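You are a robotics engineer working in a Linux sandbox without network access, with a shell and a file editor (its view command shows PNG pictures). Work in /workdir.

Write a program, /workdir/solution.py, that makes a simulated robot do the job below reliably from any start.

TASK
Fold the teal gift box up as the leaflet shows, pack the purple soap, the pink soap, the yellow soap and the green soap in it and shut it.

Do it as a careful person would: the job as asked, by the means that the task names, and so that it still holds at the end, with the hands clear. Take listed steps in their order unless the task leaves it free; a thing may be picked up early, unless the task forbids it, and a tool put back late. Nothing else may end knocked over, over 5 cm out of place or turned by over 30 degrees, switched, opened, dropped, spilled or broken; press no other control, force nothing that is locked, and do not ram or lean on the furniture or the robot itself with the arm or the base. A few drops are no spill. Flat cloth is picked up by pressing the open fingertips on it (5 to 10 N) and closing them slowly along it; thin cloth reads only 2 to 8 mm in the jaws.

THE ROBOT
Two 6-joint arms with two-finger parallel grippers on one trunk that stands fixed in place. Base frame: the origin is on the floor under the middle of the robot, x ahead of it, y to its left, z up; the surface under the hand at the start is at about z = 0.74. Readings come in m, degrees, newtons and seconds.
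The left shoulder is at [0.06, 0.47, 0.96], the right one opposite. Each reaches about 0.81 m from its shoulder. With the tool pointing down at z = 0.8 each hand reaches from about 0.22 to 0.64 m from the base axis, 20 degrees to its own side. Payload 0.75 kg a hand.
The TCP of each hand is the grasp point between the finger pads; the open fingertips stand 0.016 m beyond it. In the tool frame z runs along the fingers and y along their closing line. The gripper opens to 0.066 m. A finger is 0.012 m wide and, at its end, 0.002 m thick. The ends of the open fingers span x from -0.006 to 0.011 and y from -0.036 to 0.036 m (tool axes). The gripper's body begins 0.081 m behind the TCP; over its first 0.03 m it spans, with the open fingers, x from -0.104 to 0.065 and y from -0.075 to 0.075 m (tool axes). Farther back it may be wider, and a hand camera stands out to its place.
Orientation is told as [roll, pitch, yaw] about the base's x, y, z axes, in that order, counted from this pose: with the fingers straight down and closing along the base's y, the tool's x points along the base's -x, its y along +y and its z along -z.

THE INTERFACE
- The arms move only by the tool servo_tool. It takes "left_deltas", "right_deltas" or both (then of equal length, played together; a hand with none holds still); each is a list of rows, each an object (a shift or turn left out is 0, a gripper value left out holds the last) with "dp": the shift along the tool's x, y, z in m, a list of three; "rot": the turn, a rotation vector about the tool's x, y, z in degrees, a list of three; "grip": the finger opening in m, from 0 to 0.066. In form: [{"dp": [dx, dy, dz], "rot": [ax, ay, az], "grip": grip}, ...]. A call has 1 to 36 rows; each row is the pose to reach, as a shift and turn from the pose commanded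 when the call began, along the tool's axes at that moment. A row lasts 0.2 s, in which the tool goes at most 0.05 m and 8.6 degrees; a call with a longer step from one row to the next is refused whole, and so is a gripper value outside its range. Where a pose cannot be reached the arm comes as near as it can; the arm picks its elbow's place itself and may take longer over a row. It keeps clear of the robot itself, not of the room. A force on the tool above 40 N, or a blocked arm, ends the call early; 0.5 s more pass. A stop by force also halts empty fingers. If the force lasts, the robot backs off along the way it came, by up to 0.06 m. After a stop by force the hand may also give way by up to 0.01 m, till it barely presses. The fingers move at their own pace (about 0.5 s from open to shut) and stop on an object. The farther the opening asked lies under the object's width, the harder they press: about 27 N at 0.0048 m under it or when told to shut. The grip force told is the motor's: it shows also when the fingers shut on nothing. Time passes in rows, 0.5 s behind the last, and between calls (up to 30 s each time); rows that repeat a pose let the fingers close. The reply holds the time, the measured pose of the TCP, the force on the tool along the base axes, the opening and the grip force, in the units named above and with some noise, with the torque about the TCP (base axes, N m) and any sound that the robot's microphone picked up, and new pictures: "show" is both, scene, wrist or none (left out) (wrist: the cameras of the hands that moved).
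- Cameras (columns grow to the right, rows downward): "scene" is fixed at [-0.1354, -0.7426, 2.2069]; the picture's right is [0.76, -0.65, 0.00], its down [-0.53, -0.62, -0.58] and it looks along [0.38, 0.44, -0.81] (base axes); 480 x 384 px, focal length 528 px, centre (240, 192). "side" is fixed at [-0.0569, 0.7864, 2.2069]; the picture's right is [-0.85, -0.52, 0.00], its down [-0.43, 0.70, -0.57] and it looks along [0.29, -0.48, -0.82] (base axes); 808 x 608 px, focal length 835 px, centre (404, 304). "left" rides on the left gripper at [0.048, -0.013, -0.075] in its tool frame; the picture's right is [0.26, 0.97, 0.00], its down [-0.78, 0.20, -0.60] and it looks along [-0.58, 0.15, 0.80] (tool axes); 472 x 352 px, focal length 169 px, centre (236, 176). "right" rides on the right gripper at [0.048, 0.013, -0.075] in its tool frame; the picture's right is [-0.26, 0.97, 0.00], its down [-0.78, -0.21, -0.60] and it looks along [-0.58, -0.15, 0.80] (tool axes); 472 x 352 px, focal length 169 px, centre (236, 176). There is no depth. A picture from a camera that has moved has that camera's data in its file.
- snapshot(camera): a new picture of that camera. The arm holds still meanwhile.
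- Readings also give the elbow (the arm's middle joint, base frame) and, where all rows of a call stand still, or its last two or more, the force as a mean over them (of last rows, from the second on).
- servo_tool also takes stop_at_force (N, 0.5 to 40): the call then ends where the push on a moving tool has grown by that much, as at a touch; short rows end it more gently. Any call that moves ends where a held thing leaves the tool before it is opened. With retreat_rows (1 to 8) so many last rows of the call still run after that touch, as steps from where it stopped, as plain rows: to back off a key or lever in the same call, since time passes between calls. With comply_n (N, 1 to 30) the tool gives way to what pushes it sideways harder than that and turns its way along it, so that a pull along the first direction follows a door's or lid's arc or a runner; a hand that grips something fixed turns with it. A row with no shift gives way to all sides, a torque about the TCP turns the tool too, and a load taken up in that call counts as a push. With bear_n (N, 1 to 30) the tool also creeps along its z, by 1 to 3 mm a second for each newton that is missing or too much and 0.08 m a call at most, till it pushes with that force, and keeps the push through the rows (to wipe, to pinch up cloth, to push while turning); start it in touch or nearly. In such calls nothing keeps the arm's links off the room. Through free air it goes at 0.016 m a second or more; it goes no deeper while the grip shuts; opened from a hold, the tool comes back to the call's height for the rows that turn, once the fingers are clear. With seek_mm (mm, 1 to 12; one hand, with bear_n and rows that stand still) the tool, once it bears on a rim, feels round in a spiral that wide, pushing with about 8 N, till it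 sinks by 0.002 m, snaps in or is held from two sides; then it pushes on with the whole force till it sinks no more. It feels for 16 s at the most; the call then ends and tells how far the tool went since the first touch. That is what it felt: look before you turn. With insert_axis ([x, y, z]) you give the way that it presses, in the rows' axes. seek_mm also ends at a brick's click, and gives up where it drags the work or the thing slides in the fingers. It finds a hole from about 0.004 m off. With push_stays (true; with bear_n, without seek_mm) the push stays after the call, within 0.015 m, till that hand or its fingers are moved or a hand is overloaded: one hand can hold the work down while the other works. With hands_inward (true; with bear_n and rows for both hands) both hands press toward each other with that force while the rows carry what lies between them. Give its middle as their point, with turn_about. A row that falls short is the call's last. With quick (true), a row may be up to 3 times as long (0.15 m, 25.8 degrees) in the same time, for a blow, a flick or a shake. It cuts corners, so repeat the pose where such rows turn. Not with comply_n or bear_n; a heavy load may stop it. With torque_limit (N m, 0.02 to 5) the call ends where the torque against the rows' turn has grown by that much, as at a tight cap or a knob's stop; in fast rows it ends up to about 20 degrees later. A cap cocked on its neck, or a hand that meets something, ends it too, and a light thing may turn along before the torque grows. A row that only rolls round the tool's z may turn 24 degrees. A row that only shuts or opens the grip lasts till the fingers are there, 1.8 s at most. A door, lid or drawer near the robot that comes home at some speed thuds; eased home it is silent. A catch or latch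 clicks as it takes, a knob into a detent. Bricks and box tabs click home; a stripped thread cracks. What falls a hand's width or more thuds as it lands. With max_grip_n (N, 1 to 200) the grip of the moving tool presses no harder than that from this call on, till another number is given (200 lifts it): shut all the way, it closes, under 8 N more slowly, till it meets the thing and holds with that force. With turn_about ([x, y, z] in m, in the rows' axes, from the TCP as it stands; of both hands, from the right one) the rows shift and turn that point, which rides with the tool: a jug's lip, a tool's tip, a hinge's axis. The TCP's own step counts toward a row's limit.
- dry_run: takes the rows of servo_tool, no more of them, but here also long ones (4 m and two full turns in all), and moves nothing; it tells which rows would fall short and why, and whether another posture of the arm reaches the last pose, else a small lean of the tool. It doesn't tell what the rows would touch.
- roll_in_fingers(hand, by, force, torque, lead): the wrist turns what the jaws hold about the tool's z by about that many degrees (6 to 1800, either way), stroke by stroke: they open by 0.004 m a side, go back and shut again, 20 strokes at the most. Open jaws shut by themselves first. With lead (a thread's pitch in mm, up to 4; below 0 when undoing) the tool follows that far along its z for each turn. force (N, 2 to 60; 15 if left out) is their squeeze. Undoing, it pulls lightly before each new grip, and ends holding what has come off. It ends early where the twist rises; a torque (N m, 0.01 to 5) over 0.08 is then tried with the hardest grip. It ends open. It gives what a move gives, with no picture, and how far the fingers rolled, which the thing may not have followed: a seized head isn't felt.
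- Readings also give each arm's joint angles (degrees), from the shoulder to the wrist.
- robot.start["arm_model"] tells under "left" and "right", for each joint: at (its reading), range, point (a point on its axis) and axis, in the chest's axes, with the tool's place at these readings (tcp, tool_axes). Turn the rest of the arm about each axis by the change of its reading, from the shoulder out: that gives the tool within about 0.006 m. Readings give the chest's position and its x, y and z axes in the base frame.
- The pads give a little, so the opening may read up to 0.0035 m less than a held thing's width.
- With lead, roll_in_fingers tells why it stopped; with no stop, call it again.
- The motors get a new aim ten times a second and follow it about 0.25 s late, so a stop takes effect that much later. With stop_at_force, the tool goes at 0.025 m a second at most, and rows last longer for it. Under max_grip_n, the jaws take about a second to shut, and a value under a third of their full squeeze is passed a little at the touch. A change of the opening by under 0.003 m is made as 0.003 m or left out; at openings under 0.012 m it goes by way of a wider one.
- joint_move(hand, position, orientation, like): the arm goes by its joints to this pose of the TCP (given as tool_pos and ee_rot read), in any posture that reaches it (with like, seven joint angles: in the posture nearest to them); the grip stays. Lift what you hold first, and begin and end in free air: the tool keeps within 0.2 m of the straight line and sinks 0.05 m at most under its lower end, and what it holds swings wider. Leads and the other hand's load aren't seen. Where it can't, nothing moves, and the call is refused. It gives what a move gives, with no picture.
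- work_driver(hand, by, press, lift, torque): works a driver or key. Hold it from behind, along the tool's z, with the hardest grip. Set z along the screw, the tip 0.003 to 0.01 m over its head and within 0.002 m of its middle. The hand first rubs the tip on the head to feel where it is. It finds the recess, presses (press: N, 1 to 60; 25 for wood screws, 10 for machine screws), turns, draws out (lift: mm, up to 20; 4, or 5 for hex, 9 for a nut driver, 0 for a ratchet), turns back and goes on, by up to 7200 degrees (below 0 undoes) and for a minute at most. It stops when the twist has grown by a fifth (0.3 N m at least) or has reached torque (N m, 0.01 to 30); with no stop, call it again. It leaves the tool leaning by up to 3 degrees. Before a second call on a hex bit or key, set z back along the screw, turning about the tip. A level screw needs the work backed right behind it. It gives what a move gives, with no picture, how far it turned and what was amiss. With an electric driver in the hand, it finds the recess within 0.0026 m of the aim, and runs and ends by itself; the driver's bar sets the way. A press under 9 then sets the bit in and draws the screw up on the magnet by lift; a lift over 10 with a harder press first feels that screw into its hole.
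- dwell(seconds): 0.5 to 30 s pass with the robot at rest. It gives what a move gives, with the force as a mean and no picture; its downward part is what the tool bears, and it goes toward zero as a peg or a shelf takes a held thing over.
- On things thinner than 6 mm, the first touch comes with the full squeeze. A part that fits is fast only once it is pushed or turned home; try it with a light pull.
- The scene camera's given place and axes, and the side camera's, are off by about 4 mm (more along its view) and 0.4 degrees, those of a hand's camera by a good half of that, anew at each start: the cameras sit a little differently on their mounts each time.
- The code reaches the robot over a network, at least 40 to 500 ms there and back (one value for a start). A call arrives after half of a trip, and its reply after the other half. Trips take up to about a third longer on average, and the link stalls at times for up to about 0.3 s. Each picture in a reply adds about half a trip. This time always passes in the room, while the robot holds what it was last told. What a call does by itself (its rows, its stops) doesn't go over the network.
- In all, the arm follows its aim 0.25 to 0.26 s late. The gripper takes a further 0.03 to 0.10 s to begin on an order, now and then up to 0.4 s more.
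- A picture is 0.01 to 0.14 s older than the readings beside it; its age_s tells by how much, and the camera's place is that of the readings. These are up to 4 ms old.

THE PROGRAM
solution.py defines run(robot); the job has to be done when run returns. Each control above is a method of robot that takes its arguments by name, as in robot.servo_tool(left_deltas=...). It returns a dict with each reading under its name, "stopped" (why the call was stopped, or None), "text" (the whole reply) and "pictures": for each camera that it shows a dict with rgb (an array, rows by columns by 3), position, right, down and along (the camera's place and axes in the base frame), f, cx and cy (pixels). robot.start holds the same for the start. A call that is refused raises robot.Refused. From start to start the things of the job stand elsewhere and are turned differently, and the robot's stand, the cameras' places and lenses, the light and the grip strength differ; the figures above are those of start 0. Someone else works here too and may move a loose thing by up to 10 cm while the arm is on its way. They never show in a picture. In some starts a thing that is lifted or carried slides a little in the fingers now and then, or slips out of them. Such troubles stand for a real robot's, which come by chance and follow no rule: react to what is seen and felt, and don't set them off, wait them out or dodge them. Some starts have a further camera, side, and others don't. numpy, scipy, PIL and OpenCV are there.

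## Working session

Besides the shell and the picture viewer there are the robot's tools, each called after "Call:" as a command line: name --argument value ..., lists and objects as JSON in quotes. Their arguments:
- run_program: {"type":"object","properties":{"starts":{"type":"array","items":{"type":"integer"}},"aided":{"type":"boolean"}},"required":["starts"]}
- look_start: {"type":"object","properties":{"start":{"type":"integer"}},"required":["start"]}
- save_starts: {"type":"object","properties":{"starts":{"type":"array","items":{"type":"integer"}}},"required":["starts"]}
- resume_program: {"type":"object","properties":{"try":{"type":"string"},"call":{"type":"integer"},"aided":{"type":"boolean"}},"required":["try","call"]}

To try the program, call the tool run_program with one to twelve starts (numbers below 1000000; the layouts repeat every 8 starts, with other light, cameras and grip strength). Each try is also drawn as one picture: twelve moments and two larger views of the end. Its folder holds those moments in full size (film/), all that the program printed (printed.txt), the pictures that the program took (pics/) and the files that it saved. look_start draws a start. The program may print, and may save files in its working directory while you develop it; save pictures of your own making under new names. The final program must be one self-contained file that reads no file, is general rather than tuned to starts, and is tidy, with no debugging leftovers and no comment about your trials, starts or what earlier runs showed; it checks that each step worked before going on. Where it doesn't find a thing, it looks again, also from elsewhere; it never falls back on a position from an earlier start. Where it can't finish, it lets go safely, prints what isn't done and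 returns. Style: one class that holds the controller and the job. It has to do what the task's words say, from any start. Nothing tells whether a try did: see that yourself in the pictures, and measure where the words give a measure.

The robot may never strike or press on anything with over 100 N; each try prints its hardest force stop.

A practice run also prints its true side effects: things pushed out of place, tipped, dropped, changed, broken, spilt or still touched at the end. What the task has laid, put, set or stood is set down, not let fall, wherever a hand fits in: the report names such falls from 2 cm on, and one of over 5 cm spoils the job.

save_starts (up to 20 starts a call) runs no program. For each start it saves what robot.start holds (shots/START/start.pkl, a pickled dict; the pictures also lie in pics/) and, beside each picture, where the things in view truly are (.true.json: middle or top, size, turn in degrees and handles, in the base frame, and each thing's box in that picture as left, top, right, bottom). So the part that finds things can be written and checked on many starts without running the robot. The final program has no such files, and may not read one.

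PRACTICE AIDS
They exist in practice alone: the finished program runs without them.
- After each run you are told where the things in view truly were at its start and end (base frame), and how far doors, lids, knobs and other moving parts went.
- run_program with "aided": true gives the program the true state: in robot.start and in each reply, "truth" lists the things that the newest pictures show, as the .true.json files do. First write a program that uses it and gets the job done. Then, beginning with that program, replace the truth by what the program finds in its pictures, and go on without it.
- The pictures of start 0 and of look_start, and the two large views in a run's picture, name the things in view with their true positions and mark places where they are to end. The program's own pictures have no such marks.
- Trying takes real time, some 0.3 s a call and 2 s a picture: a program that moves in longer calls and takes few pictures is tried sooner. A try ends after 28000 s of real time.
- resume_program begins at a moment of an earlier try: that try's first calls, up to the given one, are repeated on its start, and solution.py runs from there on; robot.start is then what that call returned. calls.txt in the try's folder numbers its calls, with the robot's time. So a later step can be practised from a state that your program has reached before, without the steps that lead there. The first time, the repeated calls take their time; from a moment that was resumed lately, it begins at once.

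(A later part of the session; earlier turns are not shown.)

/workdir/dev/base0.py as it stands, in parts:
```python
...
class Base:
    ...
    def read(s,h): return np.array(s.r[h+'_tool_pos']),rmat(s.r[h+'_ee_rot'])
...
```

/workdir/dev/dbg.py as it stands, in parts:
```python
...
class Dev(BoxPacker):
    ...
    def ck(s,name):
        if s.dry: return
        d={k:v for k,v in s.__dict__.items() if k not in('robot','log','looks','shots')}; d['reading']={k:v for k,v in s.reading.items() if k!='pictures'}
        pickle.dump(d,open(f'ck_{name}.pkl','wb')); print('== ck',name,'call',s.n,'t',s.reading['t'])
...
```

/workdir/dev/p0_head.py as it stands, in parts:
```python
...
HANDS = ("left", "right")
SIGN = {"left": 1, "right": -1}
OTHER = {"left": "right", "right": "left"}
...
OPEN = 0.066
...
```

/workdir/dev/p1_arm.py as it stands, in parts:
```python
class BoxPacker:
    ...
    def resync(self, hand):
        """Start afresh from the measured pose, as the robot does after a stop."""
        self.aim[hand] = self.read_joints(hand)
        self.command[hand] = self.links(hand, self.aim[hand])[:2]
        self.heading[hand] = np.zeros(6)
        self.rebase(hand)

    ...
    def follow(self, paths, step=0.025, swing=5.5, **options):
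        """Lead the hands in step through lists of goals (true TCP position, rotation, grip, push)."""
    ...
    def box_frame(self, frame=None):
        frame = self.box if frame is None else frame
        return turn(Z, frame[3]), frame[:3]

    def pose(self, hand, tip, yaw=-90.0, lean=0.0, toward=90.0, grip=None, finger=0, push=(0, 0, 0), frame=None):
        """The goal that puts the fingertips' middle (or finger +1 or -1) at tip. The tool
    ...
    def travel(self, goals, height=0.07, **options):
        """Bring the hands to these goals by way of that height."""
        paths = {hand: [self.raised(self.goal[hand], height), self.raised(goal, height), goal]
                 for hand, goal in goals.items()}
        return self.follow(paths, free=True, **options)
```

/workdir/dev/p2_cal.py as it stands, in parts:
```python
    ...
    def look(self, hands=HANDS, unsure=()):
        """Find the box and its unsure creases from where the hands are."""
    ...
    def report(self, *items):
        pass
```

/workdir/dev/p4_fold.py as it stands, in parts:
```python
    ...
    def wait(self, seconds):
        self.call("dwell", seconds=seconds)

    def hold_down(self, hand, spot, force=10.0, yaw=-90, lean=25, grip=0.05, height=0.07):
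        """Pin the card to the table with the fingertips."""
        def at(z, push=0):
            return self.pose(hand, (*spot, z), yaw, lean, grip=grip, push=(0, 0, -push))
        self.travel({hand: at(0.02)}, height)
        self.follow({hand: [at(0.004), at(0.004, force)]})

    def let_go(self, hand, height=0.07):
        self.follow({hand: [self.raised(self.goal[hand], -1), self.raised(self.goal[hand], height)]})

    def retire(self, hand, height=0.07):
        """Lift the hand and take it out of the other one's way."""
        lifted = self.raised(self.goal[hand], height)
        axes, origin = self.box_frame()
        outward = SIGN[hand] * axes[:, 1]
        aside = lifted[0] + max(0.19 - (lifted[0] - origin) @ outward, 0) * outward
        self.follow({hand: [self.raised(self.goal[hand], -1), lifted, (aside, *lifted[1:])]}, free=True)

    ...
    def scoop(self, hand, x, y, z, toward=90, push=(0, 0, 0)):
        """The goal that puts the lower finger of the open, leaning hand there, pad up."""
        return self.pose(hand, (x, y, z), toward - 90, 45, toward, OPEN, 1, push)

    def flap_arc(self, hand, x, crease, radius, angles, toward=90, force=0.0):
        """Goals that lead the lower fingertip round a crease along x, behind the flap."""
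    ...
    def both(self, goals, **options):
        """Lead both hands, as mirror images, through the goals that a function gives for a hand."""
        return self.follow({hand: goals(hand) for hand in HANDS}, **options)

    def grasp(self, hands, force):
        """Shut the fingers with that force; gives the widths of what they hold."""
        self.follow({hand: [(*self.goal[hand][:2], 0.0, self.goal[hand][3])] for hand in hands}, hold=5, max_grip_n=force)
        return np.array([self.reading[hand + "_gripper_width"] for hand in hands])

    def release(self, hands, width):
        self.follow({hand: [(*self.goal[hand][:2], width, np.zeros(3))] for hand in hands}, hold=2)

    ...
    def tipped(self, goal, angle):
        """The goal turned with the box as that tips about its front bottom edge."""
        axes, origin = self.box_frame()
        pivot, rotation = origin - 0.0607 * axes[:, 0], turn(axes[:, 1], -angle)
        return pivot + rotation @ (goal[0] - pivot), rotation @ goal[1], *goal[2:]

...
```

```bash
cd /workdir; cat dev/p4_fold.py dev/dbg.py dev/mk.sh dev/dry.py dev/q.py dev/v.py
```

```text
    # ---- folding ----

    def wait(self, seconds):
        self.call("dwell", seconds=seconds)

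    def hold_down(self, hand, spot, force=10.0, yaw=-90, lean=25, grip=0.05, height=0.07):
        """Pin the card to the table with the fingertips."""
        def at(z, push=0):
            return self.pose(hand, (*spot, z), yaw, lean, grip=grip, push=(0, 0, -push))
        self.travel({hand: at(0.02)}, height)
        self.follow({hand: [at(0.004), at(0.004, force)]})

    def let_go(self, hand, height=0.07):
        self.follow({hand: [self.raised(self.goal[hand], -1), self.raised(self.goal[hand], height)]})

    def retire(self, hand, height=0.07):
        """Lift the hand and take it out of the other one's way."""
        lifted = self.raised(self.goal[hand], height)
        axes, origin = self.box_frame()
        outward = SIGN[hand] * axes[:, 1]
        aside = lifted[0] + max(0.19 - (lifted[0] - origin) @ outward, 0) * outward
        self.follow({hand: [self.raised(self.goal[hand], -1), lifted, (aside, *lifted[1:])]}, free=True)

    def shift_box(self, target, along, touch):
        """Take the box between the outer fingers of both hands and slide it to the target."""
        def at(y, z, push=(0, 0, 0)):
            return {hand: self.pose(hand, (along, y, z), 0, 25, grip=0.05, finger=1, push=push) for hand in HANDS}

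        def run(*steps, **options):
            self.follow({hand: [step[hand] for step in steps] for hand in HANDS}, **options)
        self.travel(at(touch + 0.012, 0.02))
        run(at(touch + 0.01, 0), at(touch + 0.01, 0, (0, 0, -1.5)), at(touch, 0, (0, 0, -1.5)), at(touch, 0, (0, -3, -1)), step=0.01)
        self.box = np.array([*target, self.box[2], 0.0])
        run(at(touch, 0, (0, -3, -1)), step=0.015)
        run(at(touch, 0), at(touch + 0.012, 0.005), at(touch + 0.012, 0.05))

    def scoop(self, hand, x, y, z, toward=90, push=(0, 0, 0)):
        """The goal that puts the lower finger of the open, leaning hand there, pad up."""
        return self.pose(hand, (x, y, z), toward - 90, 45, toward, OPEN, 1, push)

    def flap_arc(self, hand, x, crease, radius, angles, toward=90, force=0.0):
        """Goals that lead the lower fingertip round a crease along x, behind the flap."""
        goals = []
        for angle in angles:
            sin, cos = np.sin(np.radians(angle)), np.cos(np.radians(angle))
            push = force * angle / max(angles) * np.array([0, -sin, cos])
            goals.append(self.scoop(hand, x, crease + radius * cos + 0.003 * sin,
                                    max(0.002, CARD / 2 + radius * sin - 0.003 * cos), toward, push))
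        return goals

    def start_side(self, hand):
        """Bend a side up a little by its front ear, which hangs over the table's edge."""
        x = -0.072
        self.travel({hand: self.scoop(hand, x, 0.167, 0.01, 65)})
        self.hold_down(OTHER[hand], (-0.02, 0.0))
        self.follow({hand: [self.scoop(hand, x, 0.165, -0.01, 65), self.scoop(hand, x, 0.139, -0.01, 65),
                            self.scoop(hand, x, 0.137, 0.008, 65), self.scoop(hand, x, 0.131, 0.022, 65)]}, step=0.01)
        self.wait(2)
        self.report("side started")
        self.follow({hand: [self.scoop(hand, x, 0.14, 0.004, 65), self.scoop(hand, x, 0.17, 0.002, 65)]}, step=0.01)
        self.retire(OTHER[hand])
        self.retire(hand)

    def fold_side(self, hand):
        self.travel({hand: self.scoop(hand, 0, 0.167, 0.015)})
        self.hold_down(OTHER[hand], (0, 0))
        self.follow({hand: [self.scoop(hand, 0, 0.163, 0.002)] + self.flap_arc(hand, 0, 0.1114, 0.03, range(0, 131, 10), force=2.5)}, step=0.01)
        self.wait(10)
        self.report("side over")
        self.follow({hand: self.flap_arc(hand, 0, 0.1114, 0.03, range(130, 49, -10)) + [self.scoop(hand, 0, 0.155, 0.03)]}, step=0.01)
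        self.report("side rest")

    def both(self, goals, **options):
        """Lead both hands, as mirror images, through the goals that a function gives for a hand."""
        return self.follow({hand: goals(hand) for hand in HANDS}, **options)

    def grasp(self, hands, force):
        """Shut the fingers with that force; gives the widths of what they hold."""
        self.follow({hand: [(*self.goal[hand][:2], 0.0, self.goal[hand][3])] for hand in hands}, hold=5, max_grip_n=force)
        return np.array([self.reading[hand + "_gripper_width"] for hand in hands])

    def release(self, hands, width):
        self.follow({hand: [(*self.goal[hand][:2], width, np.zeros(3))] for hand in hands}, hold=2)

    def fold_ears(self, front):
        """Take one hand's front ear and the other's back ear by their faces and swing them in."""
        def at(hand, angle, side=85, grip=None):
            end = -1 if hand == front else 1
            name = "left front ear" if end < 0 else "left back ear"
            rotation, shift = panel_poses({"left side": side, name: angle})[name]
            tip = rotation @ [end * 0.0937, 0.1284, CARD / 2] + shift
            lean = np.interp(angle, [50, 90, 130, 145], [0, 18, 18, 12])
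            return self.pose(hand, tip, (end - 1) * 90 - end * angle, lean, 90 + end * (90 - angle), grip)
        self.travel({hand: at(hand, 0, 72, 0.042) for hand in HANDS})
        self.both(lambda hand: [at(hand, 3, 80, 0.02)])
        self.report("widths", self.grasp(HANDS, 200))
        self.both(lambda hand: [at(hand, angle) for angle in range(15, 146, 10)], step=0.01)
        self.wait(8)
        self.report("ear over")
        self.both(lambda hand: [at(hand, angle, 80) for angle in range(135, 84, -10)], step=0.01)
        self.release(HANDS, 0.016)
        self.report("ear rest")

    def raise_front(self, hand):
        """Lift the front wall, which hangs over the table's edge, from its side."""
        def at(angle, y):
            sin, cos = np.sin(np.radians(angle)), np.cos(np.radians(angle))
            return self.scoop(hand, -0.0592 - 0.058 * cos - 0.009 * sin, y, 0.058 * sin - 0.014 * cos, 55 + 0.35 * angle)
        self.travel({hand: self.scoop(hand, -0.117, 0.13, 0.01, 55)})
        self.hold_down(OTHER[hand], (0.025, 0.0), 15, yaw=90, lean=30)
        self.follow({hand: [at(0, 0.128), at(0, 0.094)] + [at(angle, 0.094) for angle in range(10, 91, 10)]}, step=0.01)
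        self.wait(5)
        self.report("front up")
        self.follow({hand: [at(angle, 0.094) for angle in range(80, 29, -10)] + [at(30, 0.135)]}, step=0.01)
        self.report("front rest")

    def hold_side(self, hand):
        """Grip a side wall at its foot, stand it upright and pin the box down."""
        def at(y, z, lean, toward, grip, push=0):
            return self.pose(hand, (0.025, y, z), 0, lean, toward, grip, push=(0, 0, -push))
        self.travel({hand: at(0.116, 0.008, 9, 0, 0.042)}, 0.08)
        self.follow({hand: [at(0.112, 0.007, 10, 8, 0.012)]})
        self.report("side width", self.grasp([hand], 200))
        self.follow({hand: [at(0.112, 0.004, 10, 8, 0, 15)]})

    def roll_front(self, hand):
        """Push the inner wall over with the far finger and squeeze it against the front wall."""
        def at(x, z, grip, back, ahead=0.0, down=0.0):
            return self.pose(hand, (x, 0.045, z), -90, np.hypot(back, 18), np.degrees(np.arctan2(18, -back)), grip, 1,
                             (ahead, 0, -down))
        self.travel({hand: at(-0.145, 0.045, 0, 0)}, 0.09)
        self.follow({hand: [at(*goal) for goal in (
            (-0.11, 0.055, 0, 8, 0.5), (-0.064, 0.074, 0.03, 12, 0.8), (-0.044, 0.072, 0.06, 15, 1.8, 0.5),
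            (-0.031, 0.062, 0.06, 22, 1.2, 1.5), (-0.024, 0.052, 0.042, 28, 1.5, 3))]}, step=0.004, swing=3)
        for goal in ((-0.021, 0.043, 0.043, 22, 2, 5), (-0.023, 0.031, 0.038, 12, 1.5, 7), (-0.031, 0.02, 0.029, 6, 1, 9),
                     (-0.04, 0.014, 0.02, 2, 1, 9), (-0.047, 0.012, 0.013, 0, 1, 8)):
            self.follow({hand: [at(*goal)]}, step=0.003, swing=3)
            self.report("roll")
        self.report("width", self.grasp([hand], 200))
        self.report("squeezed")

    def press_top(self, hand):
        def at(z, down=0):
            return self.pose(hand, (-0.0515, 0.07, z), 0, 27, 48, grip=0, push=(0, 0, -down))
        self.follow({hand: [(*self.goal[hand][:3], np.zeros(3))]})
        self.release([hand], 0.03)
        self.travel({hand: at(0.058)})
        self.follow({hand: [at(0.042, 20)]}, step=0.003, hold=3)
        self.wait(8)
        self.release([OTHER[hand]], 0.02)
        self.wait(4)

    def tipped(self, goal, angle):
        """The goal turned with the box as that tips about its front bottom edge."""
        axes, origin = self.box_frame()
        pivot, rotation = origin - 0.0607 * axes[:, 0], turn(axes[:, 1], -angle)
        return pivot + rotation @ (goal[0] - pivot), rotation @ goal[1], *goal[2:]

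    def free_lid(self, hand):
        """Tip the tray so that a finger gets under the lid, and bend the lid clear of the table."""
        other = OTHER[hand]

        def pinch(grip=None, down=0):
            return self.pose(other, (-0.056, 0.045, 0.014), -90, 18, grip=grip, push=(0, 0, -down))

        def under(angle, y=0.078):
            return self.scoop(hand, 0.0592 + 0.163 * np.cos(np.radians(angle)), y,
                              max(0.003, 0.163 * np.sin(np.radians(angle)) - 0.012))
        self.travel({other: pinch(0.04)})
        self.report("wall", self.grasp([other], 200))
        self.box = np.array([0.345, 0, self.box[2], 0.0])
        self.follow({other: [pinch(), self.tipped(pinch(), 10)]}, step=0.01, swing=3)
        self.report("tipped")
        self.travel({hand: under(0, 0.125)}, 0.09)
        self.follow({hand: [under(0)]})
        self.follow({other: [pinch(), pinch(down=8)]}, swing=3)
        self.follow({hand: [under(angle) for angle in range(5, 41, 5)]}, step=0.01)
        self.wait(3)
        self.report("lid up")
        self.follow({hand: [under(angle) for angle in range(35, 4, -5)] + [under(5, 0.125)]}, step=0.015)
        self.box[0] = 0.318
        self.follow({other: [pinch()]}, step=0.01)
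        self.release([other], 0.035)
        self.report("lid rest")

    def fold_tuck(self, hand):
        def at(x, y, z, ahead=0, down=0):
            return self.scoop(hand, x, y, z, push=(-ahead, 0, -down))
        self.follow({hand: [at(0.228, 0.125, 0.003), at(0.228, 0.083, 0.003)]})
        self.hold_down(OTHER[hand], (0.15, 0.04), 15, height=0.09)
        self.report("held")
        for goal in ((0.226, 0.08, 0.01, 1), (0.218, 0.078, 0.017, 3), (0.205, 0.078, 0.02, 4), (0.19, 0.078, 0.019, 3, 2), (0.185, 0.078, 0.006, 1, 6)):
            self.follow({hand: [at(*goal)]}, step=0.004)
            self.report("tuck")
        self.wait(10)
        self.report("tuck over")
        self.follow({hand: [at(0.19, 0.078, 0.02), at(0.21, 0.078, 0.045)]}, step=0.008)
        self.let_go(OTHER[hand])
        self.report("tuck rest")

    def fold_wing(self, hand):
        x = 0.162
        self.travel({hand: self.scoop(hand, x, 0.165, 0.003)}, 0.09)
        self.follow({hand: [self.scoop(hand, x, 0.131, 0.003)]})
        self.hold_down(OTHER[hand], (0.15, 0.03), 12, height=0.09)
        self.follow({hand: self.flap_arc(hand, x, 0.107, 0.024, range(10, 171, 10), force=3)}, step=0.01)
        self.wait(10)
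        self.report("wing over")
        self.follow({hand: self.flap_arc(hand, x, 0.107, 0.024, range(160, 79, -10)) + [self.scoop(hand, x, 0.13, 0.05)]}, step=0.01)
        self.let_go(OTHER[hand])
        self.report("wing rest")

import pickle, base64, traceback, time
np.set_printoptions(precision=4,suppress=True,linewidth=220)
SHORT={'left side':'left side','right side':'right side','front wall':'front','wall top':'top','inner wall':'inner','back wall':'back','lid':'lid','lid flap':'tuck','left lid wing':'left wing','right lid wing':'right wing'}
class Dev(BoxPacker):
    def boot(s,state=None):
        s.log=[]; s.looks=[]; s.shots=[]; s.n=0; s.truth={}
        if state:
            d=pickle.loads(base64.b64decode(state)); s.__dict__.update(d)
            s.reading=dict(s.reading,**{k:v for k,v in s.robot.start.items()})
            if 'calibrated' not in d: s.calibrated=dict(s.offset)
            if not hasattr(s,'looks'): s.looks=[]
            if 'goal' not in d:
                s.goal={}; [s.rebase(h) for h in HANDS]
        s.note(s.robot.start)
    def note(s,r):
        for t in r.get('truth',[]):
            n=t['name'].replace('teal gift box ',''); s.truth[SHORT.get(n,n)]=dict(t,n=s.n)
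    def call(s,control,**a):
        r=super().call(control,**a); s.n+=1; s.note(r)
        s.log.append(dict(n=s.n,r={k:v for k,v in r.items() if k!='pictures'},aim=dict(s.aim),heading=dict(s.heading),box=s.box.copy(),folds=dict(s.folds)))
        for l in r['text'].split('\n'):
            if any(w in l for w in('reach','sound','clear','click','short','hear','stopped')): print('  >',s.n,l[:160])
        return r
    def report(s,*a):
        if s.dry: return
        if len(a)==1 and s.truth: s.tr(a[0])
        else: print(s.n,*a)
    def play(s,tracks,**k):
        st={h:(s.aim[h]+s.offset[h],s.grip[h]) for h in HANDS}; worst={}
        for i in range(0,len(next(iter(tracks.values()))),1):
            for h,t in tracks.items(): st[h]=(t[i][0]+s.offset[h],t[i][1])
            if s.dry:
                for n,v in clearances(s,st).items(): worst[n]=min(worst.get(n,1),v)
        bad={n:round(v*1000) for n,v in worst.items() if v<(.015 if 'j6' in n or 'table' in n else .012)}
        bad,s.lastbad={n:v for n,v in bad.items() if v<s.lastbad.get(n,99)-1},bad
        if bad: print('  !! call',s.n+1,traceback.extract_stack()[-3].name,traceback.extract_stack()[-4].name,bad)
        return super().play(tracks,**k)
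    dry=False; shown={}; lastbad={}
    def soap(s,n):
        t=s.truth[n+' soap']; return np.r_[np.array(t['centre'][:2])+s.tdelta[:2],s.box[2],(t['yaw']+180)%180-90]
    def ck(s,name):
        if s.dry: return
        d={k:v for k,v in s.__dict__.items() if k not in('robot','log','looks','shots')}; d['reading']={k:v for k,v in s.reading.items() if k!='pictures'}
        pickle.dump(d,open(f'ck_{name}.pkl','wb')); print('== ck',name,'call',s.n,'t',s.reading['t'])
    def tr(s,tag=''):
        if s.dry: return
        b=s.truth.get('teal gift box'); 
        f=' '.join('%s=%.0f'%(''.join(w[0] for w in n.split()) if ' ' in n else n,t['now']) for n,t in sorted(s.truth.items()) if 'now' in t and t['n']==s.n and abs(t['now']-s.shown.get(n,0))>1.5)
        s.shown={**s.shown,**{n:t['now'] for n,t in s.truth.items() if 'now' in t and t['n']==s.n and abs(t['now']-s.shown.get(n,0))>1.5}}
        print(s.n,tag,'|',f,'|',(b['centre'],b['yaw']+90,b['tilt']) if b and b['n']==s.n else '','| err L',s.err('left'),'R',s.err('right'),'Ft %.1f %.1f'%(s.ft('left'),s.ft('right')))
    def shot(s,c,reply=None):
        r=super().shot(c,reply); s.shots.append(dict(r,n=s.n,truth=dict(s.truth),box=s.box.copy(),folds=dict(s.folds),offset=dict(s.offset))); return r
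    def look(s,hands=HANDS,unsure=()):
        if s.dry: return 300,np.zeros(4+len(unsure))
        b=s.box.copy(); t0=time.process_time(); r=super().look(hands,unsure); t0=time.process_time()-t0
        e=''
        if s.truth:
            if not hasattr(s,'tdelta'): s.tdelta=s.box-s.tbox()
            e=(s.box-s.tbox()-s.tdelta)*[1000,1000,1000,1]; e='err %s'%e[[0,1,3]].round(1)
        print(s.n,'look',''.join(h[0] for h in hands),'n',r[0],'moved',((s.box-b)*[1000,1000,1000,1])[[0,1,3]].round(1),e,' '.join('%s=%.0f~%.0f(%s)'%(n,s.folds[n],sd,s.truth.get(n,{}).get('now')) for n,sd in zip(unsure,r[1][4:])),'%.1fs'%t0)
        return r
    def ft(s,h):
        q=s.read_joints(h); c=s.solve_joints(h,*s.command[h],q)[0]; at,tool,P,A=s.links(h,q)
        m=np.cross(A[0],at+tool@TIP-P[0]); return (c-q)[0]*STIFFNESS[0]/np.linalg.norm(m)*np.sign(m[0])
    def tbox(s):
        A=[[0,0,0]];B=[s.truth['teal gift box']['centre']]
        T=panel_poses({n:t['now'] for n,t in s.truth.items() if 'now' in t})
        mid={'front ear':.1327,'back ear':.1327}
        for n,t in s.truth.items():
            if n in PANELS and t['n']==s.truth['teal gift box']['n'] and n in('left side','right side','front','back'):
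                A.append([*PANELS[n][1],0]);B.append(t['pivot'])
        A=np.array(A)[:,:2];B=np.array(B)[:,:2];a=A-A.mean(0);b=B-B.mean(0)
        yaw=np.degrees(np.arctan2((a[:,0]*b[:,1]-a[:,1]*b[:,0]).sum(),(a*b).sum())) if len(A)>2 else s.truth['teal gift box']['yaw']+90
        return np.r_[B.mean(0)-turn(Z,yaw)[:2,:2]@A.mean(0),.74,yaw]
    def sync(s):
        if s.dry: return
        if not hasattr(s,'tdelta'): s.tdelta=s.box-s.tbox()
        s.box=s.tbox()+s.tdelta
    def err(s,h):
        return np.round(1000*(s.true_pose(h)[0]-s.goal[h][0])).astype(int)
def run(robot):
    if STATE:
        s=Dev.__new__(Dev); s.robot=robot
    else: s=Dev(robot)
    s.boot(STATE); s.dry='clearances' in globals()
    if s.dry: robot.s=s
    try: main(s)
    except Exception: print(traceback.format_exc()[-900:])
    if not s.dry: pickle.dump(dict(shots=s.shots,calibrated=s.calibrated,tdelta=getattr(s,'tdelta',None),log=s.log,offset=s.offset,mount=s.mount,chain=s.chain,lag_data=s.lag_data),open('log.pkl','wb'))
#!/bin/bash
# usage: mk.sh experiment.py [checkpoint.pkl]
cd /workdir
cat dev/p[0-9]_*.py dev/dbg.py $1 > solution.py
if [ -n "$2" ]; then echo "STATE='$(base64 -w0 $2)'" >> solution.py; python3 -c "import pickle;print('resume at call',pickle.load(open('$2','rb'))['n'])"; else echo "STATE=None" >> solution.py; fi
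python3 -m py_compile solution.py
# runs solution.py against a perfect kinematic robot, with the collision model
import sys; src=open('/workdir/solution.py').read(); exec(src); exec(open('/workdir/dev/geo.py').read())
class R:
    dry=True; start={}; t=0
    def reply(r):
        s=r.s; d=dict(s.reading,stopped=None,text='',truth=[],pictures={c:dict(rgb=np.zeros((4,4,3)),f=1,cx=0,cy=0,position=X,right=X,down=Y,along=Z) for c in('left','right','side','scene')})
        for h in HANDS:
            p,Rm=s.links(h,s.aim[h])[:2]; d[h+'_tool_pos']=p; d[h+'_ee_rot']=Rotation.from_matrix(Rm@DOWN.T).as_euler('xyz',degrees=True)
            d[h+'_joint angles']=np.insert(s.aim[h],2,0); d[h+'_gripper_width']=s.grip[h]
        return d
    def servo_tool(r,**k):
        for n,rows in k.items():
            if n.endswith('deltas'):
                r.t+=.2*len(rows)/sum(x.endswith('deltas') for x in k)
                P=np.array([[0,0,0]]+[w['dp'] for w in rows]); Q=Rotation.from_rotvec([[0,0,0]]+[w['rot'] for w in rows],degrees=True)
                a=np.linalg.norm(np.diff(P,axis=0),axis=1).max(); b=np.degrees((Q[:-1].inv()*Q[1:]).magnitude()).max()
                if a>.05 or b>8.6: print('  !! row too long',r.s.n+1,a,b)
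        r.t+=1; return r.reply()
    def dwell(r,seconds): r.t+=seconds; return r.reply()
    def snapshot(r,camera): return r.reply()
Dev.learn_lag=lambda s,h:None
r=R(); run(r); print('dry: calls',r.s.n,'time',round(r.t))
# interactive helper: python3 -i or exec; gives s (dry Dev at checkpoint), chk(goalsdict)
src=open('/workdir/solution.py').read(); exec(src); exec(open('/workdir/dev/geo.py').read())
class _R: start={}
s=Dev.__new__(Dev); s.robot=_R(); s.boot(STATE); s.dry=True
def jn(h,g,seed=None):
    q,ok=s.solve_joints(h,g[0],g[1],s.goal[h][4] if seed is None else seed); return q,ok
def chk(goals,seeds=None):
    st={};oks=[]
    for h in HANDS:
        g=goals.get(h,s.home(h)); 
        yaw=np.degrees(np.arctan2(-g[1][1,0],-g[1][0,0]))
        seed=np.array([50,40,70,0,60,50.]); seed[5]=np.clip(50+SIGN[h]*yaw,-170,170)
        q,ok=jn(h,g,seeds[h] if seeds else seed); st[h]=(q,g[2] if g[2] is not None else .003); oks.append(ok)
    return {k:round(v*1000) for k,v in clearances(s,st).items()},oks,st
import sys,glob
from PIL import Image
fs=sorted(glob.glob('/workdir/runs/%s*/pics/*.png'%sys.argv[1]),key=lambda f:int(f.split('/')[-1].split('_')[0]))
sel=[int(a) for a in sys.argv[2].split(',')] if len(sys.argv)>2 and sys.argv[2]!='all' else range(len(fs))
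k=float(sys.argv[3]) if len(sys.argv)>3 else 1.5
fs=[fs[i] for i in sel]; print([f.split('/')[-1] for f in fs])
w,h=int(472*k),int(352*k); c=2 if len(fs)<5 else 3
W=Image.new('RGB',(w*min(c,len(fs)),h*((len(fs)+c-1)//c)))
for i,f in enumerate(fs): W.paste(Image.open(f).convert('RGB').resize((w,h),Image.LANCZOS),(w*(i%c),h*(i//c)))
W.save('/tmp/v.png')
```

```bash
cd /workdir; for f in e10 e12 e15 e16 e17; do echo "### $f"; cat dev/$f.py; done; cat dev/geo.py; ls runs | tail -20
```

```text
### e10
def park(s,name):
    f=s.soap(name); h='left' if f[1]>0 else 'right'
    G=lambda z,g,f:s.pose(h,(0,0,z),0,grip=g,frame=f)
    s.travel({h:G(.03,.06,f)}); s.follow({h:[G(.006,.06,f)]},step=.01); s.follow({h:[G(.006,.0,f)]},hold=4); print(s.reading[h+'_gripper_width'],s.reading[h+'_grip_force'])
    g=np.array([f[0]+.05,SIGN[h]*.30,f[2],0]); s.follow({h:[G(.012,0,f),G(.012,0,g),G(.006,0,g)]},step=.015)
    s.follow({h:[G(.006,.05,g)]},hold=3); s.let_go(h)
def main(s):
    s.sync(); park(s,'yellow')
    s.shift_box((.289,0),.03,.1528,15); s.sync(); s.tr('shifted')
    for h in HANDS: s.start_side(h); s.sync(); s.tr('rest')
    s.ck('started')
    for h in HANDS: s.fold_side(h); s.retire(OTHER[h]); s.retire(h); s.sync()
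    s.shift_box((.33,0),.0,.1129,30); s.sync(); s.tr('shifted')
    s.ck('sides')
    for h in HANDS:
        s.hold_down(OTHER[h],(0,.035),lean=35)
        for end in (-1,1): s.fold_ear(h,end)
        s.retire(OTHER[h]); s.retire(h); s.sync()
    s.ck('ears'); s.shot('left'); s.shot('right')
### e12
def main(s):
    s.sync(); s.shift_box((.335,0),.0,.1129); s.sync(); s.tr('shifted')
    for end in HANDS:
        s.fold_ears(end); s.both(lambda h:[s.raised(s.goal[h],.07)]); s.both(lambda h:[s.pose(h,(0,.17,.08),-90,10,grip=.04)],free=True); s.sync(); s.tr('after')
    s.ck('ears'); s.shot('left'); s.shot('right')
### e15
def main(s):
    s.folds.update(top=60,inner=120,front=90)
    s.resync('right')
    def at(h,z, down=0): return s.pose(h, (-0.0515 if h=='left' else -.049, 0.07, z), 0, 27, 48, grip=0, push=(0, 0, -down))
    def show(tag):
        s.tr(tag)
        if not s.dry: print('    ',s.reading['left_contact_force'],s.reading['right_contact_force'],s.tip('right'),[s.truth[n]['now'] for n in('front','top','inner','left side','right side')])
    s.follow({'right':[at('right',.06)]})
    s.report('width', s.grasp(['left'],10))
    for d in (8,16):
        s.follow({'right':[at('right',.042,d)]},step=.003,hold=3); show('down %d'%d)
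    s.wait(8); show('wait')
    s.release(['left'],.02); show('rel')
    s.travel({'left':at('left',.056)},.06); show('by'); s.ck('one')
    for d in (0,6,12,18):
        s.follow({'left':[at('left',.042,d)]},step=.003,hold=3); show('down %d'%d)
    s.both(lambda h:[at(h,.044),at(h,.08)],step=.005); show('up'); s.ck('locked')
    s.shot('right'); s.shot('left')
### e16
def main(s):
    s.folds.update({'top':90,'inner':90,'front':90,'left side':90,'right side':90})
    s.retire('right',.09); s.resync('right'); s.sync()
    s.free_lid('right'); s.ck('hover'); s.sync()
    s.fold_tuck('right'); s.folds.update(tuck=95); s.ck('tuck'); s.sync()
    s.fold_wing('right'); s.sync(); s.retire('right',.09); s.fold_wing('left'); s.ck('flaps'); s.shot('left')
### e17
def main(s):
    s.folds.update({'top':90,'inner':90,'front':90,'left side':90,'right side':90,'back':5})
    s.resync('right'); s.let_go('left',.09); s.retire('right',.09)
    s.both(lambda h:[s.pose(h,(0.02,.2,.1),-90,15,grip=OPEN)],free=True); s.look(unsure=('back','lid'))
    s.box[:2]+=(.06,-.05); s.box[3]+=10; s.folds['back']=40; s.look(unsure=('back','lid'))
    for P in [((-.056,.045,.07),-90,18,90),((-.05,.07,.06),0,27,48),((.16,.16,.03),0,45,90),((.15,.03,.06),-90,25,90),((.025,.116,.07),0,9,0)]:
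        for h in HANDS:
            s.travel({h:s.pose(h,*P,grip=.045)},.09); s.look([h]); s.retire(h,.09)
# dev only: collision model of the hands
from scipy.spatial import cKDTree
def _box(x,y,z,d=.008):
    g=[np.linspace(a,b,max(2,int(abs(b-a)/d)+1)) for a,b in (x,y,z)]
    P=np.stack(np.meshgrid(*g,indexing='ij'),-1); m=np.ones(P.shape[:3],bool); m[1:-1,1:-1,1:-1]=False
    return P[m]
def finger_pts(w):
    out=[]
    for z in np.r_[np.arange(.016,-.054,-.003),-.06,-.07,-.08]:
        t=min(.016-z,.07); x0,x1=-.004-t*.29,.007+t*.2; y0,y1=t*.11,.002+t*.36
        for sg in(1,-1): out.append(_box((x0,x1),(sg*(w/2+y0),sg*(w/2+y1)),(z,z),.005))
    return np.vstack(out)
BODY=np.vstack([_box((-.025,.025),(-.075,.075),(-.111,-.081)),_box((-.104,-.06),(-.025,.025),(-.135,-.081)),_box((-.07,0),(-.02,.02),(-.16,-.115)),
   _box((.035,.065),(-.03,.03),(-.10,-.072)),_box((0,.05),(-.02,.02),(-.11,-.085)),_box((-.03,.03),(-.035,.035),(-.22,-.111))])
_FC={}
def hand_pts(s,h,joints,w):
    at,tool,pts,_=s.links(h,joints); k=round(w,3)
    if k not in _FC: _FC[k]=finger_pts(k)
    return at+_FC[k]@tool.T, at+BODY@tool.T, pts
def clearances(s,state):
    H={h:hand_pts(s,h,*state[h]) for h in HANDS}; out={}
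    out['hands']=cKDTree(np.vstack(H['left'][:2])).query(np.vstack(H['right'][:2]))[0].min()
    for h in HANDS:
        A=np.vstack(hand_pts(s,h,state[h][0],.066)[:2]); out[h+' stand']=np.hypot(np.maximum(A[:,0]-.16,0),np.maximum(A[:,2]-.83,0)).min()-.019
        out[h+' table']=H[h][1][:,2].min()-s.box[2]
        out[h+' j6']=abs(state[h][0][4])/1000
    return out
def _panel_pts():
    out={}
    for n,(_,_,_,o) in PANELS.items():
        o=np.array(o); g=np.stack(np.meshgrid(np.arange(o[:,0].min(),o[:,0].max()+.001,.0055),np.arange(o[:,1].min(),o[:,1].max()+.001,.0055)),-1).reshape(-1,2)
        g=np.array([p for p in g if cv2.pointPolygonTest((o*1000).astype(np.float32),tuple(p*1000),True)>-1]+list(o)); out[n]=np.c_[g,np.full(len(g),CARD/2)]
    return out
PP=_panel_pts()
_cl=clearances
def clearances(s,state):
    out=_cl(s,state); T=panel_poses(s.folds); A,o=s.box_frame()
    names=np.concatenate([[n]*len(p) for n,p in PP.items()]); P=np.vstack([p@T[n][0].T+T[n][1] for n,p in PP.items()])@A.T+o
    tree=cKDTree(P)
    for h in HANDS:
        d,i=tree.query(hand_pts(s,h,*state[h])[1]); out[h+' body/'+names[i[d.argmin()]]]=d.min()
    return out
027_start5
028_start5
029_start5
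030_start5
031_start5
032_start5
033_start5
034_start5
035_start5
036_start5
037_start5
038_start5
039_start5
040_start5
041_start5
042_start5
043_start5
044_start5
045_start5
046_start5
```

```bash
cd /workdir; ls runs/046_start5 runs/045_start5 start0/pics; python3 dev/v.py 046 0,1,4,5 1.5; cat shots/0/pics/*scene*.true.json | python3 -c "
import json,sys
d=json.load(sys.stdin)
for t in (d if isinstance(d,list) else d.get('things',d)): print({k:v for k,v in t.items() if k not in ('box',)})
" | cut -c1-330
```

```text
runs/045_start5:
calls.txt
ck_hover.pkl
film
film.png
log.pkl
printed.txt
solution.py

runs/046_start5:
calls.txt
film
film.png
log.pkl
pics
printed.txt
solution.py

start0/pics:
000_left.json
000_left.png
000_right.json
000_right.png
000_scene.json
000_scene.png
000_side.json
000_side.png
['193_left.png', '194_right.png', '198_left.png', '201_right.png']
{'name': 'teal gift box', 'centre': [0.388, -0.002, 0.741], 'size': [0.223, 0.118, 0.003], 'yaw': -101.0, 'tilt': 0, 'foot_top_z': [0.74, 0.743]}
{'name': 'purple soap', 'centre': [0.404, 0.27, 0.749], 'size': [0.036, 0.062, 0.018], 'yaw': -46.0, 'tilt': 0, 'foot_top_z': [0.74, 0.758]}
{'name': 'teal gift box inside', 'top': [0.389, -0.002, 0.743], 'size': [0.196, 0.081], 'yaw': -101.0}
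{'name': 'pink soap', 'centre': [0.604, 0.185, 0.749], 'size': [0.036, 0.062, 0.018], 'yaw': -60.0, 'tilt': 0, 'foot_top_z': [0.74, 0.758]}
{'name': 'yellow soap', 'centre': [0.395, -0.284, 0.749], 'size': [0.036, 0.062, 0.018], 'yaw': -68.0, 'tilt': 0, 'foot_top_z': [0.74, 0.758]}
{'name': 'green soap', 'centre': [0.506, -0.23, 0.749], 'size': [0.036, 0.062, 0.018], 'yaw': -107.0, 'tilt': 0, 'foot_top_z': [0.74, 0.758]}
{'name': 'teal gift box right back ear', 'centre': [0.441, -0.146, 0.741], 'handles': [[0.458, -0.145, 0.741]], 'moves': 'turns', 'axis': [-0.19, -0.98, 0.0], 'pivot': [0.417, -0.142, 0.741], 'now': 0.0, 'shut_open': [90.0, 0.0]}
{'name': 'teal gift box right side', 'centre': [0.363, -0.131, 0.741], 'moves': 'turns', 'axis': [-0.98, 0.19, 0.0], 'pivot': [0.367, -0.111, 0.741], 'now': 0.0, 'shut_open': [90.0, 0.0]}
{'name': 'teal gift box right lid wing', 'centre': [0.519, -0.151, 0.741], 'handles': [[0.526, -0.162, 0.741]], 'moves': 'turns', 'axis': [-0.98, 0.19, 0.0], 'pivot': [0.519, -0.136, 0.741], 'now': 0.0, 'shut_open': [90.0, 0.0]}
{'name': 'teal gift box right front ear', 'centre': [0.283, -0.116, 0.741], 'handles': [[0.265, -0.108, 0.741]], 'moves': 'turns', 'axis': [0.19, 0.98, 0.0], 'pivot': [0.308, -0.122, 0.741], 'now': 0.0, 'shut_open': [90.0, 0.0]}
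{'name': 'teal gift box back wall', 'centre': [0.466, -0.017, 0.741], 'moves': 'turns', 'axis': [-0.19, -0.98, 0.0], 'pivot': [0.446, -0.013, 0.741], 'now': -0.0, 'shut_open': [90.0, 0.0]}
{'name': 'teal gift box left front ear', 'centre': [0.333, 0.143, 0.741], 'handles': [[0.312, 0.139, 0.741]], 'moves': 'turns', 'axis': [0.19, 0.98, 0.0], 'pivot': [0.358, 0.139, 0.741], 'now': 0.0, 'shut_open': [90.0, 0.0]}
{'name': 'teal gift box left side', 'centre': [0.413, 0.128, 0.741], 'moves': 'turns', 'axis': [0.98, -0.19, 0.0], 'pivot': [0.409, 0.108, 0.741], 'now': 0.0, 'shut_open': [90.0, 0.0]}
{'name': 'teal gift box lid', 'centre': [0.539, -0.031, 0.741], 'moves': 'turns', 'axis': [-0.19, -0.98, 0.0], 'pivot': [0.486, -0.02, 0.741], 'now': -0.0, 'shut_open': [90.0, 0.0]}
{'name': 'teal gift box front wall', 'centre': [0.309, 0.013, 0.741], 'moves': 'turns', 'axis': [0.19, 0.98, 0.0], 'pivot': [0.33, 0.009, 0.741], 'now': -0.0, 'shut_open': [90.0, 0.0]}
{'name': 'teal gift box wall top', 'centre': [0.286, 0.018, 0.741], 'moves': 'turns', 'axis': [0.19, 0.98, 0.0], 'pivot': [0.289, 0.017, 0.741], 'now': -0.0, 'shut_open': [90.0, 0.0]}
```

View /workdir/start0/pics/000_side.png

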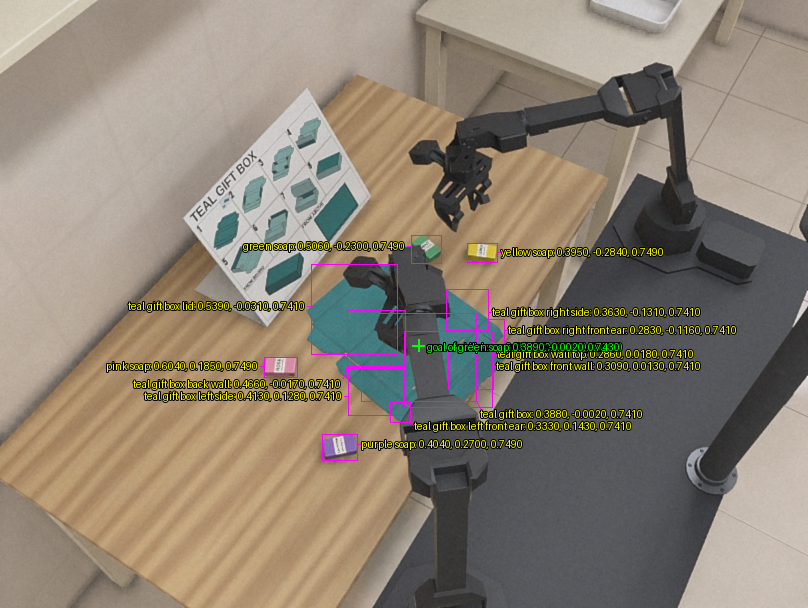

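View /tmp/v.png

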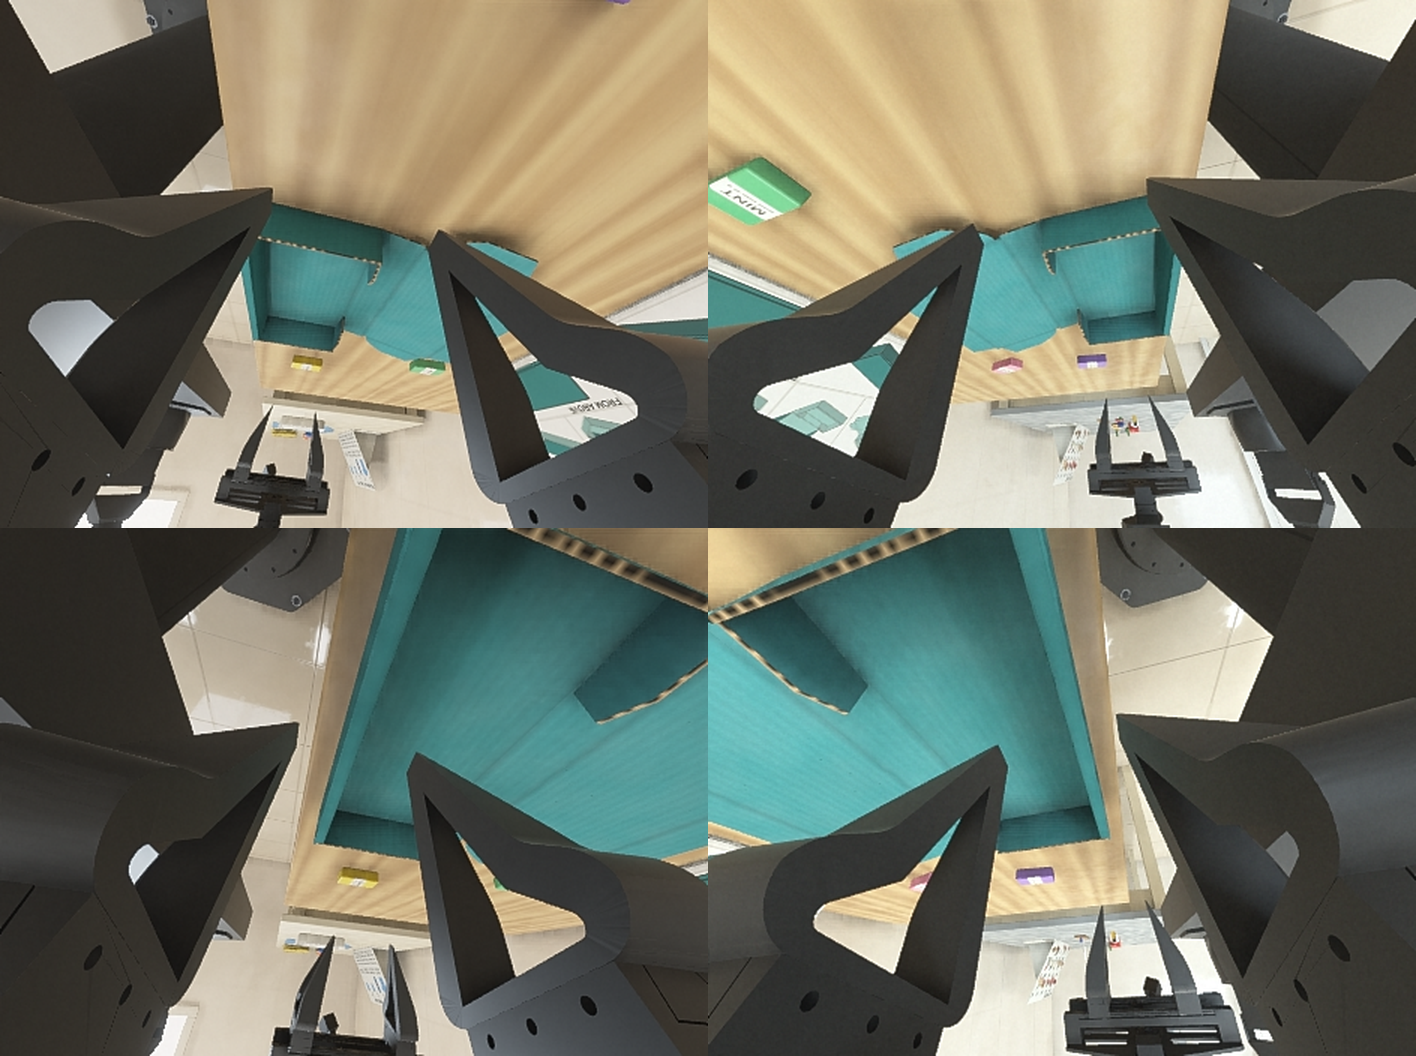

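```bash
cd /workdir; python3 - <<'E'
import re
p='dev/p4_fold.py'; t=open(p).read()
t=t[:t.index('    def free_lid')]
t=t.replace('''    def hold_down(self, hand, spot, force=10.0, yaw=-90, lean=25, grip=0.05, height=0.07):
        """Pin the card to the table with the fingertips."""
        def at(z, push=0):
            return self.pose(hand, (*spot, z), yaw, lean, grip=grip, push=(0, 0, -push))''','''    def hold_down(self, hand, spot, force=10.0, yaw=-90, lean=25, height=0.07, frame=None):
        """Pin the card to the table with the fingertips."""
        def at(z, push=0):
            return self.pose(hand, (*spot, z), yaw, lean, grip=0.05, push=(0, 0, -push), frame=frame)''')
t=t.replace('''    def scoop(self, hand, x, y, z, toward=90, push=(0, 0, 0)):''','''    def scoop(self, hand, x, y, z, toward=90, push=(0, 0, 0), frame=None):''')
t=t.replace("45, toward, OPEN, 1, push)","45, toward, OPEN, 1, push, frame)")
t=t.replace("angles, toward=90, force=0.0):","angles, force=0.0, frame=None):")
t=t.replace("- 0.003 * cos), toward, push))","- 0.003 * cos), 90, push, frame))")
t=t.replace('''        axes, origin = self.box_frame()
        outward = SIGN[hand] * axes[:, 1]
        aside = lifted[0] + max(0.19 - (lifted[0] - origin) @ outward, 0) * outward
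''','''        outward = SIGN[hand] * Y
        aside = lifted[0] + max(0.19 - (lifted[0] - self.middle()[:3]) @ outward, 0) * outward
''')
t+='''    def middle(self):
        """A frame square to the robot under the middle of the box with its open lid."""
        return np.r_[self.box[:3] + 0.07 * np.sin(np.radians(self.box[3])) * Y, 0.0]

    def inspect(self, *unsure):
        """Look at the box with both hands from its sides."""
        for hand in HANDS:
            self.retire(hand, 0.09)
        self.both(lambda hand: [self.pose(hand, (0.02, 0.2, 0.1), -90, 15, grip=OPEN, frame=self.middle())], free=True)
        return self.look(unsure=unsure)

    def pinch(self, hand, grip=None, down=0, frame=None):
        """The goal that has the front wall between the fingers."""
        return self.pose(hand, (-0.056, 0.045, 0.014), -90, 18, grip=grip, push=(0, 0, -down), frame=frame)

    def take_tray(self, hand, x, y, yaw):
        """Grip the front wall and slide the box to that place."""
        self.travel({hand: self.pinch(hand, 0.04)})
        self.report("wall", self.grasp([hand], 200))
        start, self.box = self.box, np.array([x, y, self.box[2], yaw])
        self.follow({hand: [self.pinch(hand, frame=frame) for frame in np.linspace(start, self.box, 7)]}, step=0.012)

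    def get_under(self, hand, outside, inside):
        """Tip the tray with the other hand, which holds it, so that a finger can slide under the lid."""
        other = OTHER[hand]
        self.follow({other: [self.tipped(self.pinch(other), 10)]}, swing=3)
        self.report("tipped")
        self.travel({hand: outside}, 0.09)
        self.follow({hand: [inside]})
        self.follow({other: [self.pinch(other, down=3)]}, swing=3)

    def fold_flap(self, hand, name):
        """Lay a flap over on the lid, so that it springs back to stand a little past upright."""
        other = OTHER[hand]
        if name == "tuck":
            self.take_tray(other, 0.38, SIGN[other] * 0.085, SIGN[hand] * 90)
            frame, along, crease, spot = self.box - [0, 0, 0, SIGN[hand] * 90], 0.0, 0.2087, (0, -0.155)
        else:
            self.take_tray(other, 0.345, SIGN[other] * 0.05, 0)
            frame, along, crease, spot = self.box, 0.162, 0.107, (0.14, 0.0)

        def arc(angles, force=0.0):
            return self.flap_arc(hand, along, crease, 0.024, angles, force, frame)
        self.get_under(hand, self.scoop(hand, along, crease + 0.05, 0.003, frame=frame), arc([1])[0])
        self.release([other], 0.035)
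        self.hold_down(other, spot, 15, height=0.09, frame=frame)
        self.report("held")
        for a in (10, 50, 90, 130):
            self.follow({hand: arc(range(a, a + 41, 10), 4 * (a + 40) / 170)}, step=0.01)
            self.report("arc")
        self.wait(10)
        self.report("flap over")
        self.follow({hand: arc(range(160, 89, -10)) + [self.scoop(hand, along, crease + 0.02, 0.05, frame=frame)]}, step=0.01)
        self.let_go(other)
        self.folds[name] = 100
        self.report("flap rest")
'''
open(p,'w').write(t)
E
cat > dev/e18.py <<'E'
def main(s):
    s.folds.update({'top':90,'inner':90,'front':90,'left side':90,'right side':90,'left front ear':90,'right front ear':90,'left back ear':86,'right back ear':86})
    s.retire('right',.09); s.resync('right'); s.release(['left'],.035); s.inspect(); s.ck('tray')
    s.fold_flap('right','tuck'); s.inspect('tuck','back'); s.ck('tuck')
    s.fold_flap('right','right wing'); s.inspect('right wing','back'); s.ck('wing')
    s.fold_flap('left','left wing'); s.inspect('left wing','right wing','tuck','back'); s.ck('flaps')
E
dev/mk.sh dev/e18.py runs/043_start5/ck_locked.pkl; python3 dev/dry.py
```

```text
resume at call 125
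  !! call 141 fold_flap main {'hands': 4}
  !! call 142 fold_flap main {'hands': 1}
dry: calls 190 time 219
```

```bash
cd /workdir; for v in "-0.04|(0.04, -0.145)" "0.04|(-0.04, -0.145)" "-0.05|(0.05, -0.145)" "0.05|(-0.05, -0.145)" "0.0|(0.0, -0.12)"; do a=${v%|*}; b=${v#*|}; dev/mk.sh dev/e18.py runs/043_start5/ck_locked.pkl >/dev/null; sed -i "s/0.0, 0.2087, (0, -0.155)/$a, 0.2087, $b/" solution.py; echo $v; python3 dev/dry.py; done
```

```text
-0.04|(0.04, -0.145)
dry: calls 190 time 219
0.04|(-0.04, -0.145)
dry: calls 190 time 219
-0.05|(0.05, -0.145)
dry: calls 190 time 219
0.05|(-0.05, -0.145)
dry: calls 190 time 219
0.0|(0.0, -0.12)
  !! call 143 fold_flap main {'hands': 4}
dry: calls 190 time 219
```

```bash
cd /workdir; sed -i "s/0.0, 0.2087, (0, -0.155)/-0.04, 0.2087, (0.04, -0.145)/" dev/p4_fold.py; dev/mk.sh dev/e18.py runs/043_start5/ck_locked.pkl; python3 dev/dry.py
```

```text
resume at call 125
dry: calls 190 time 219
```

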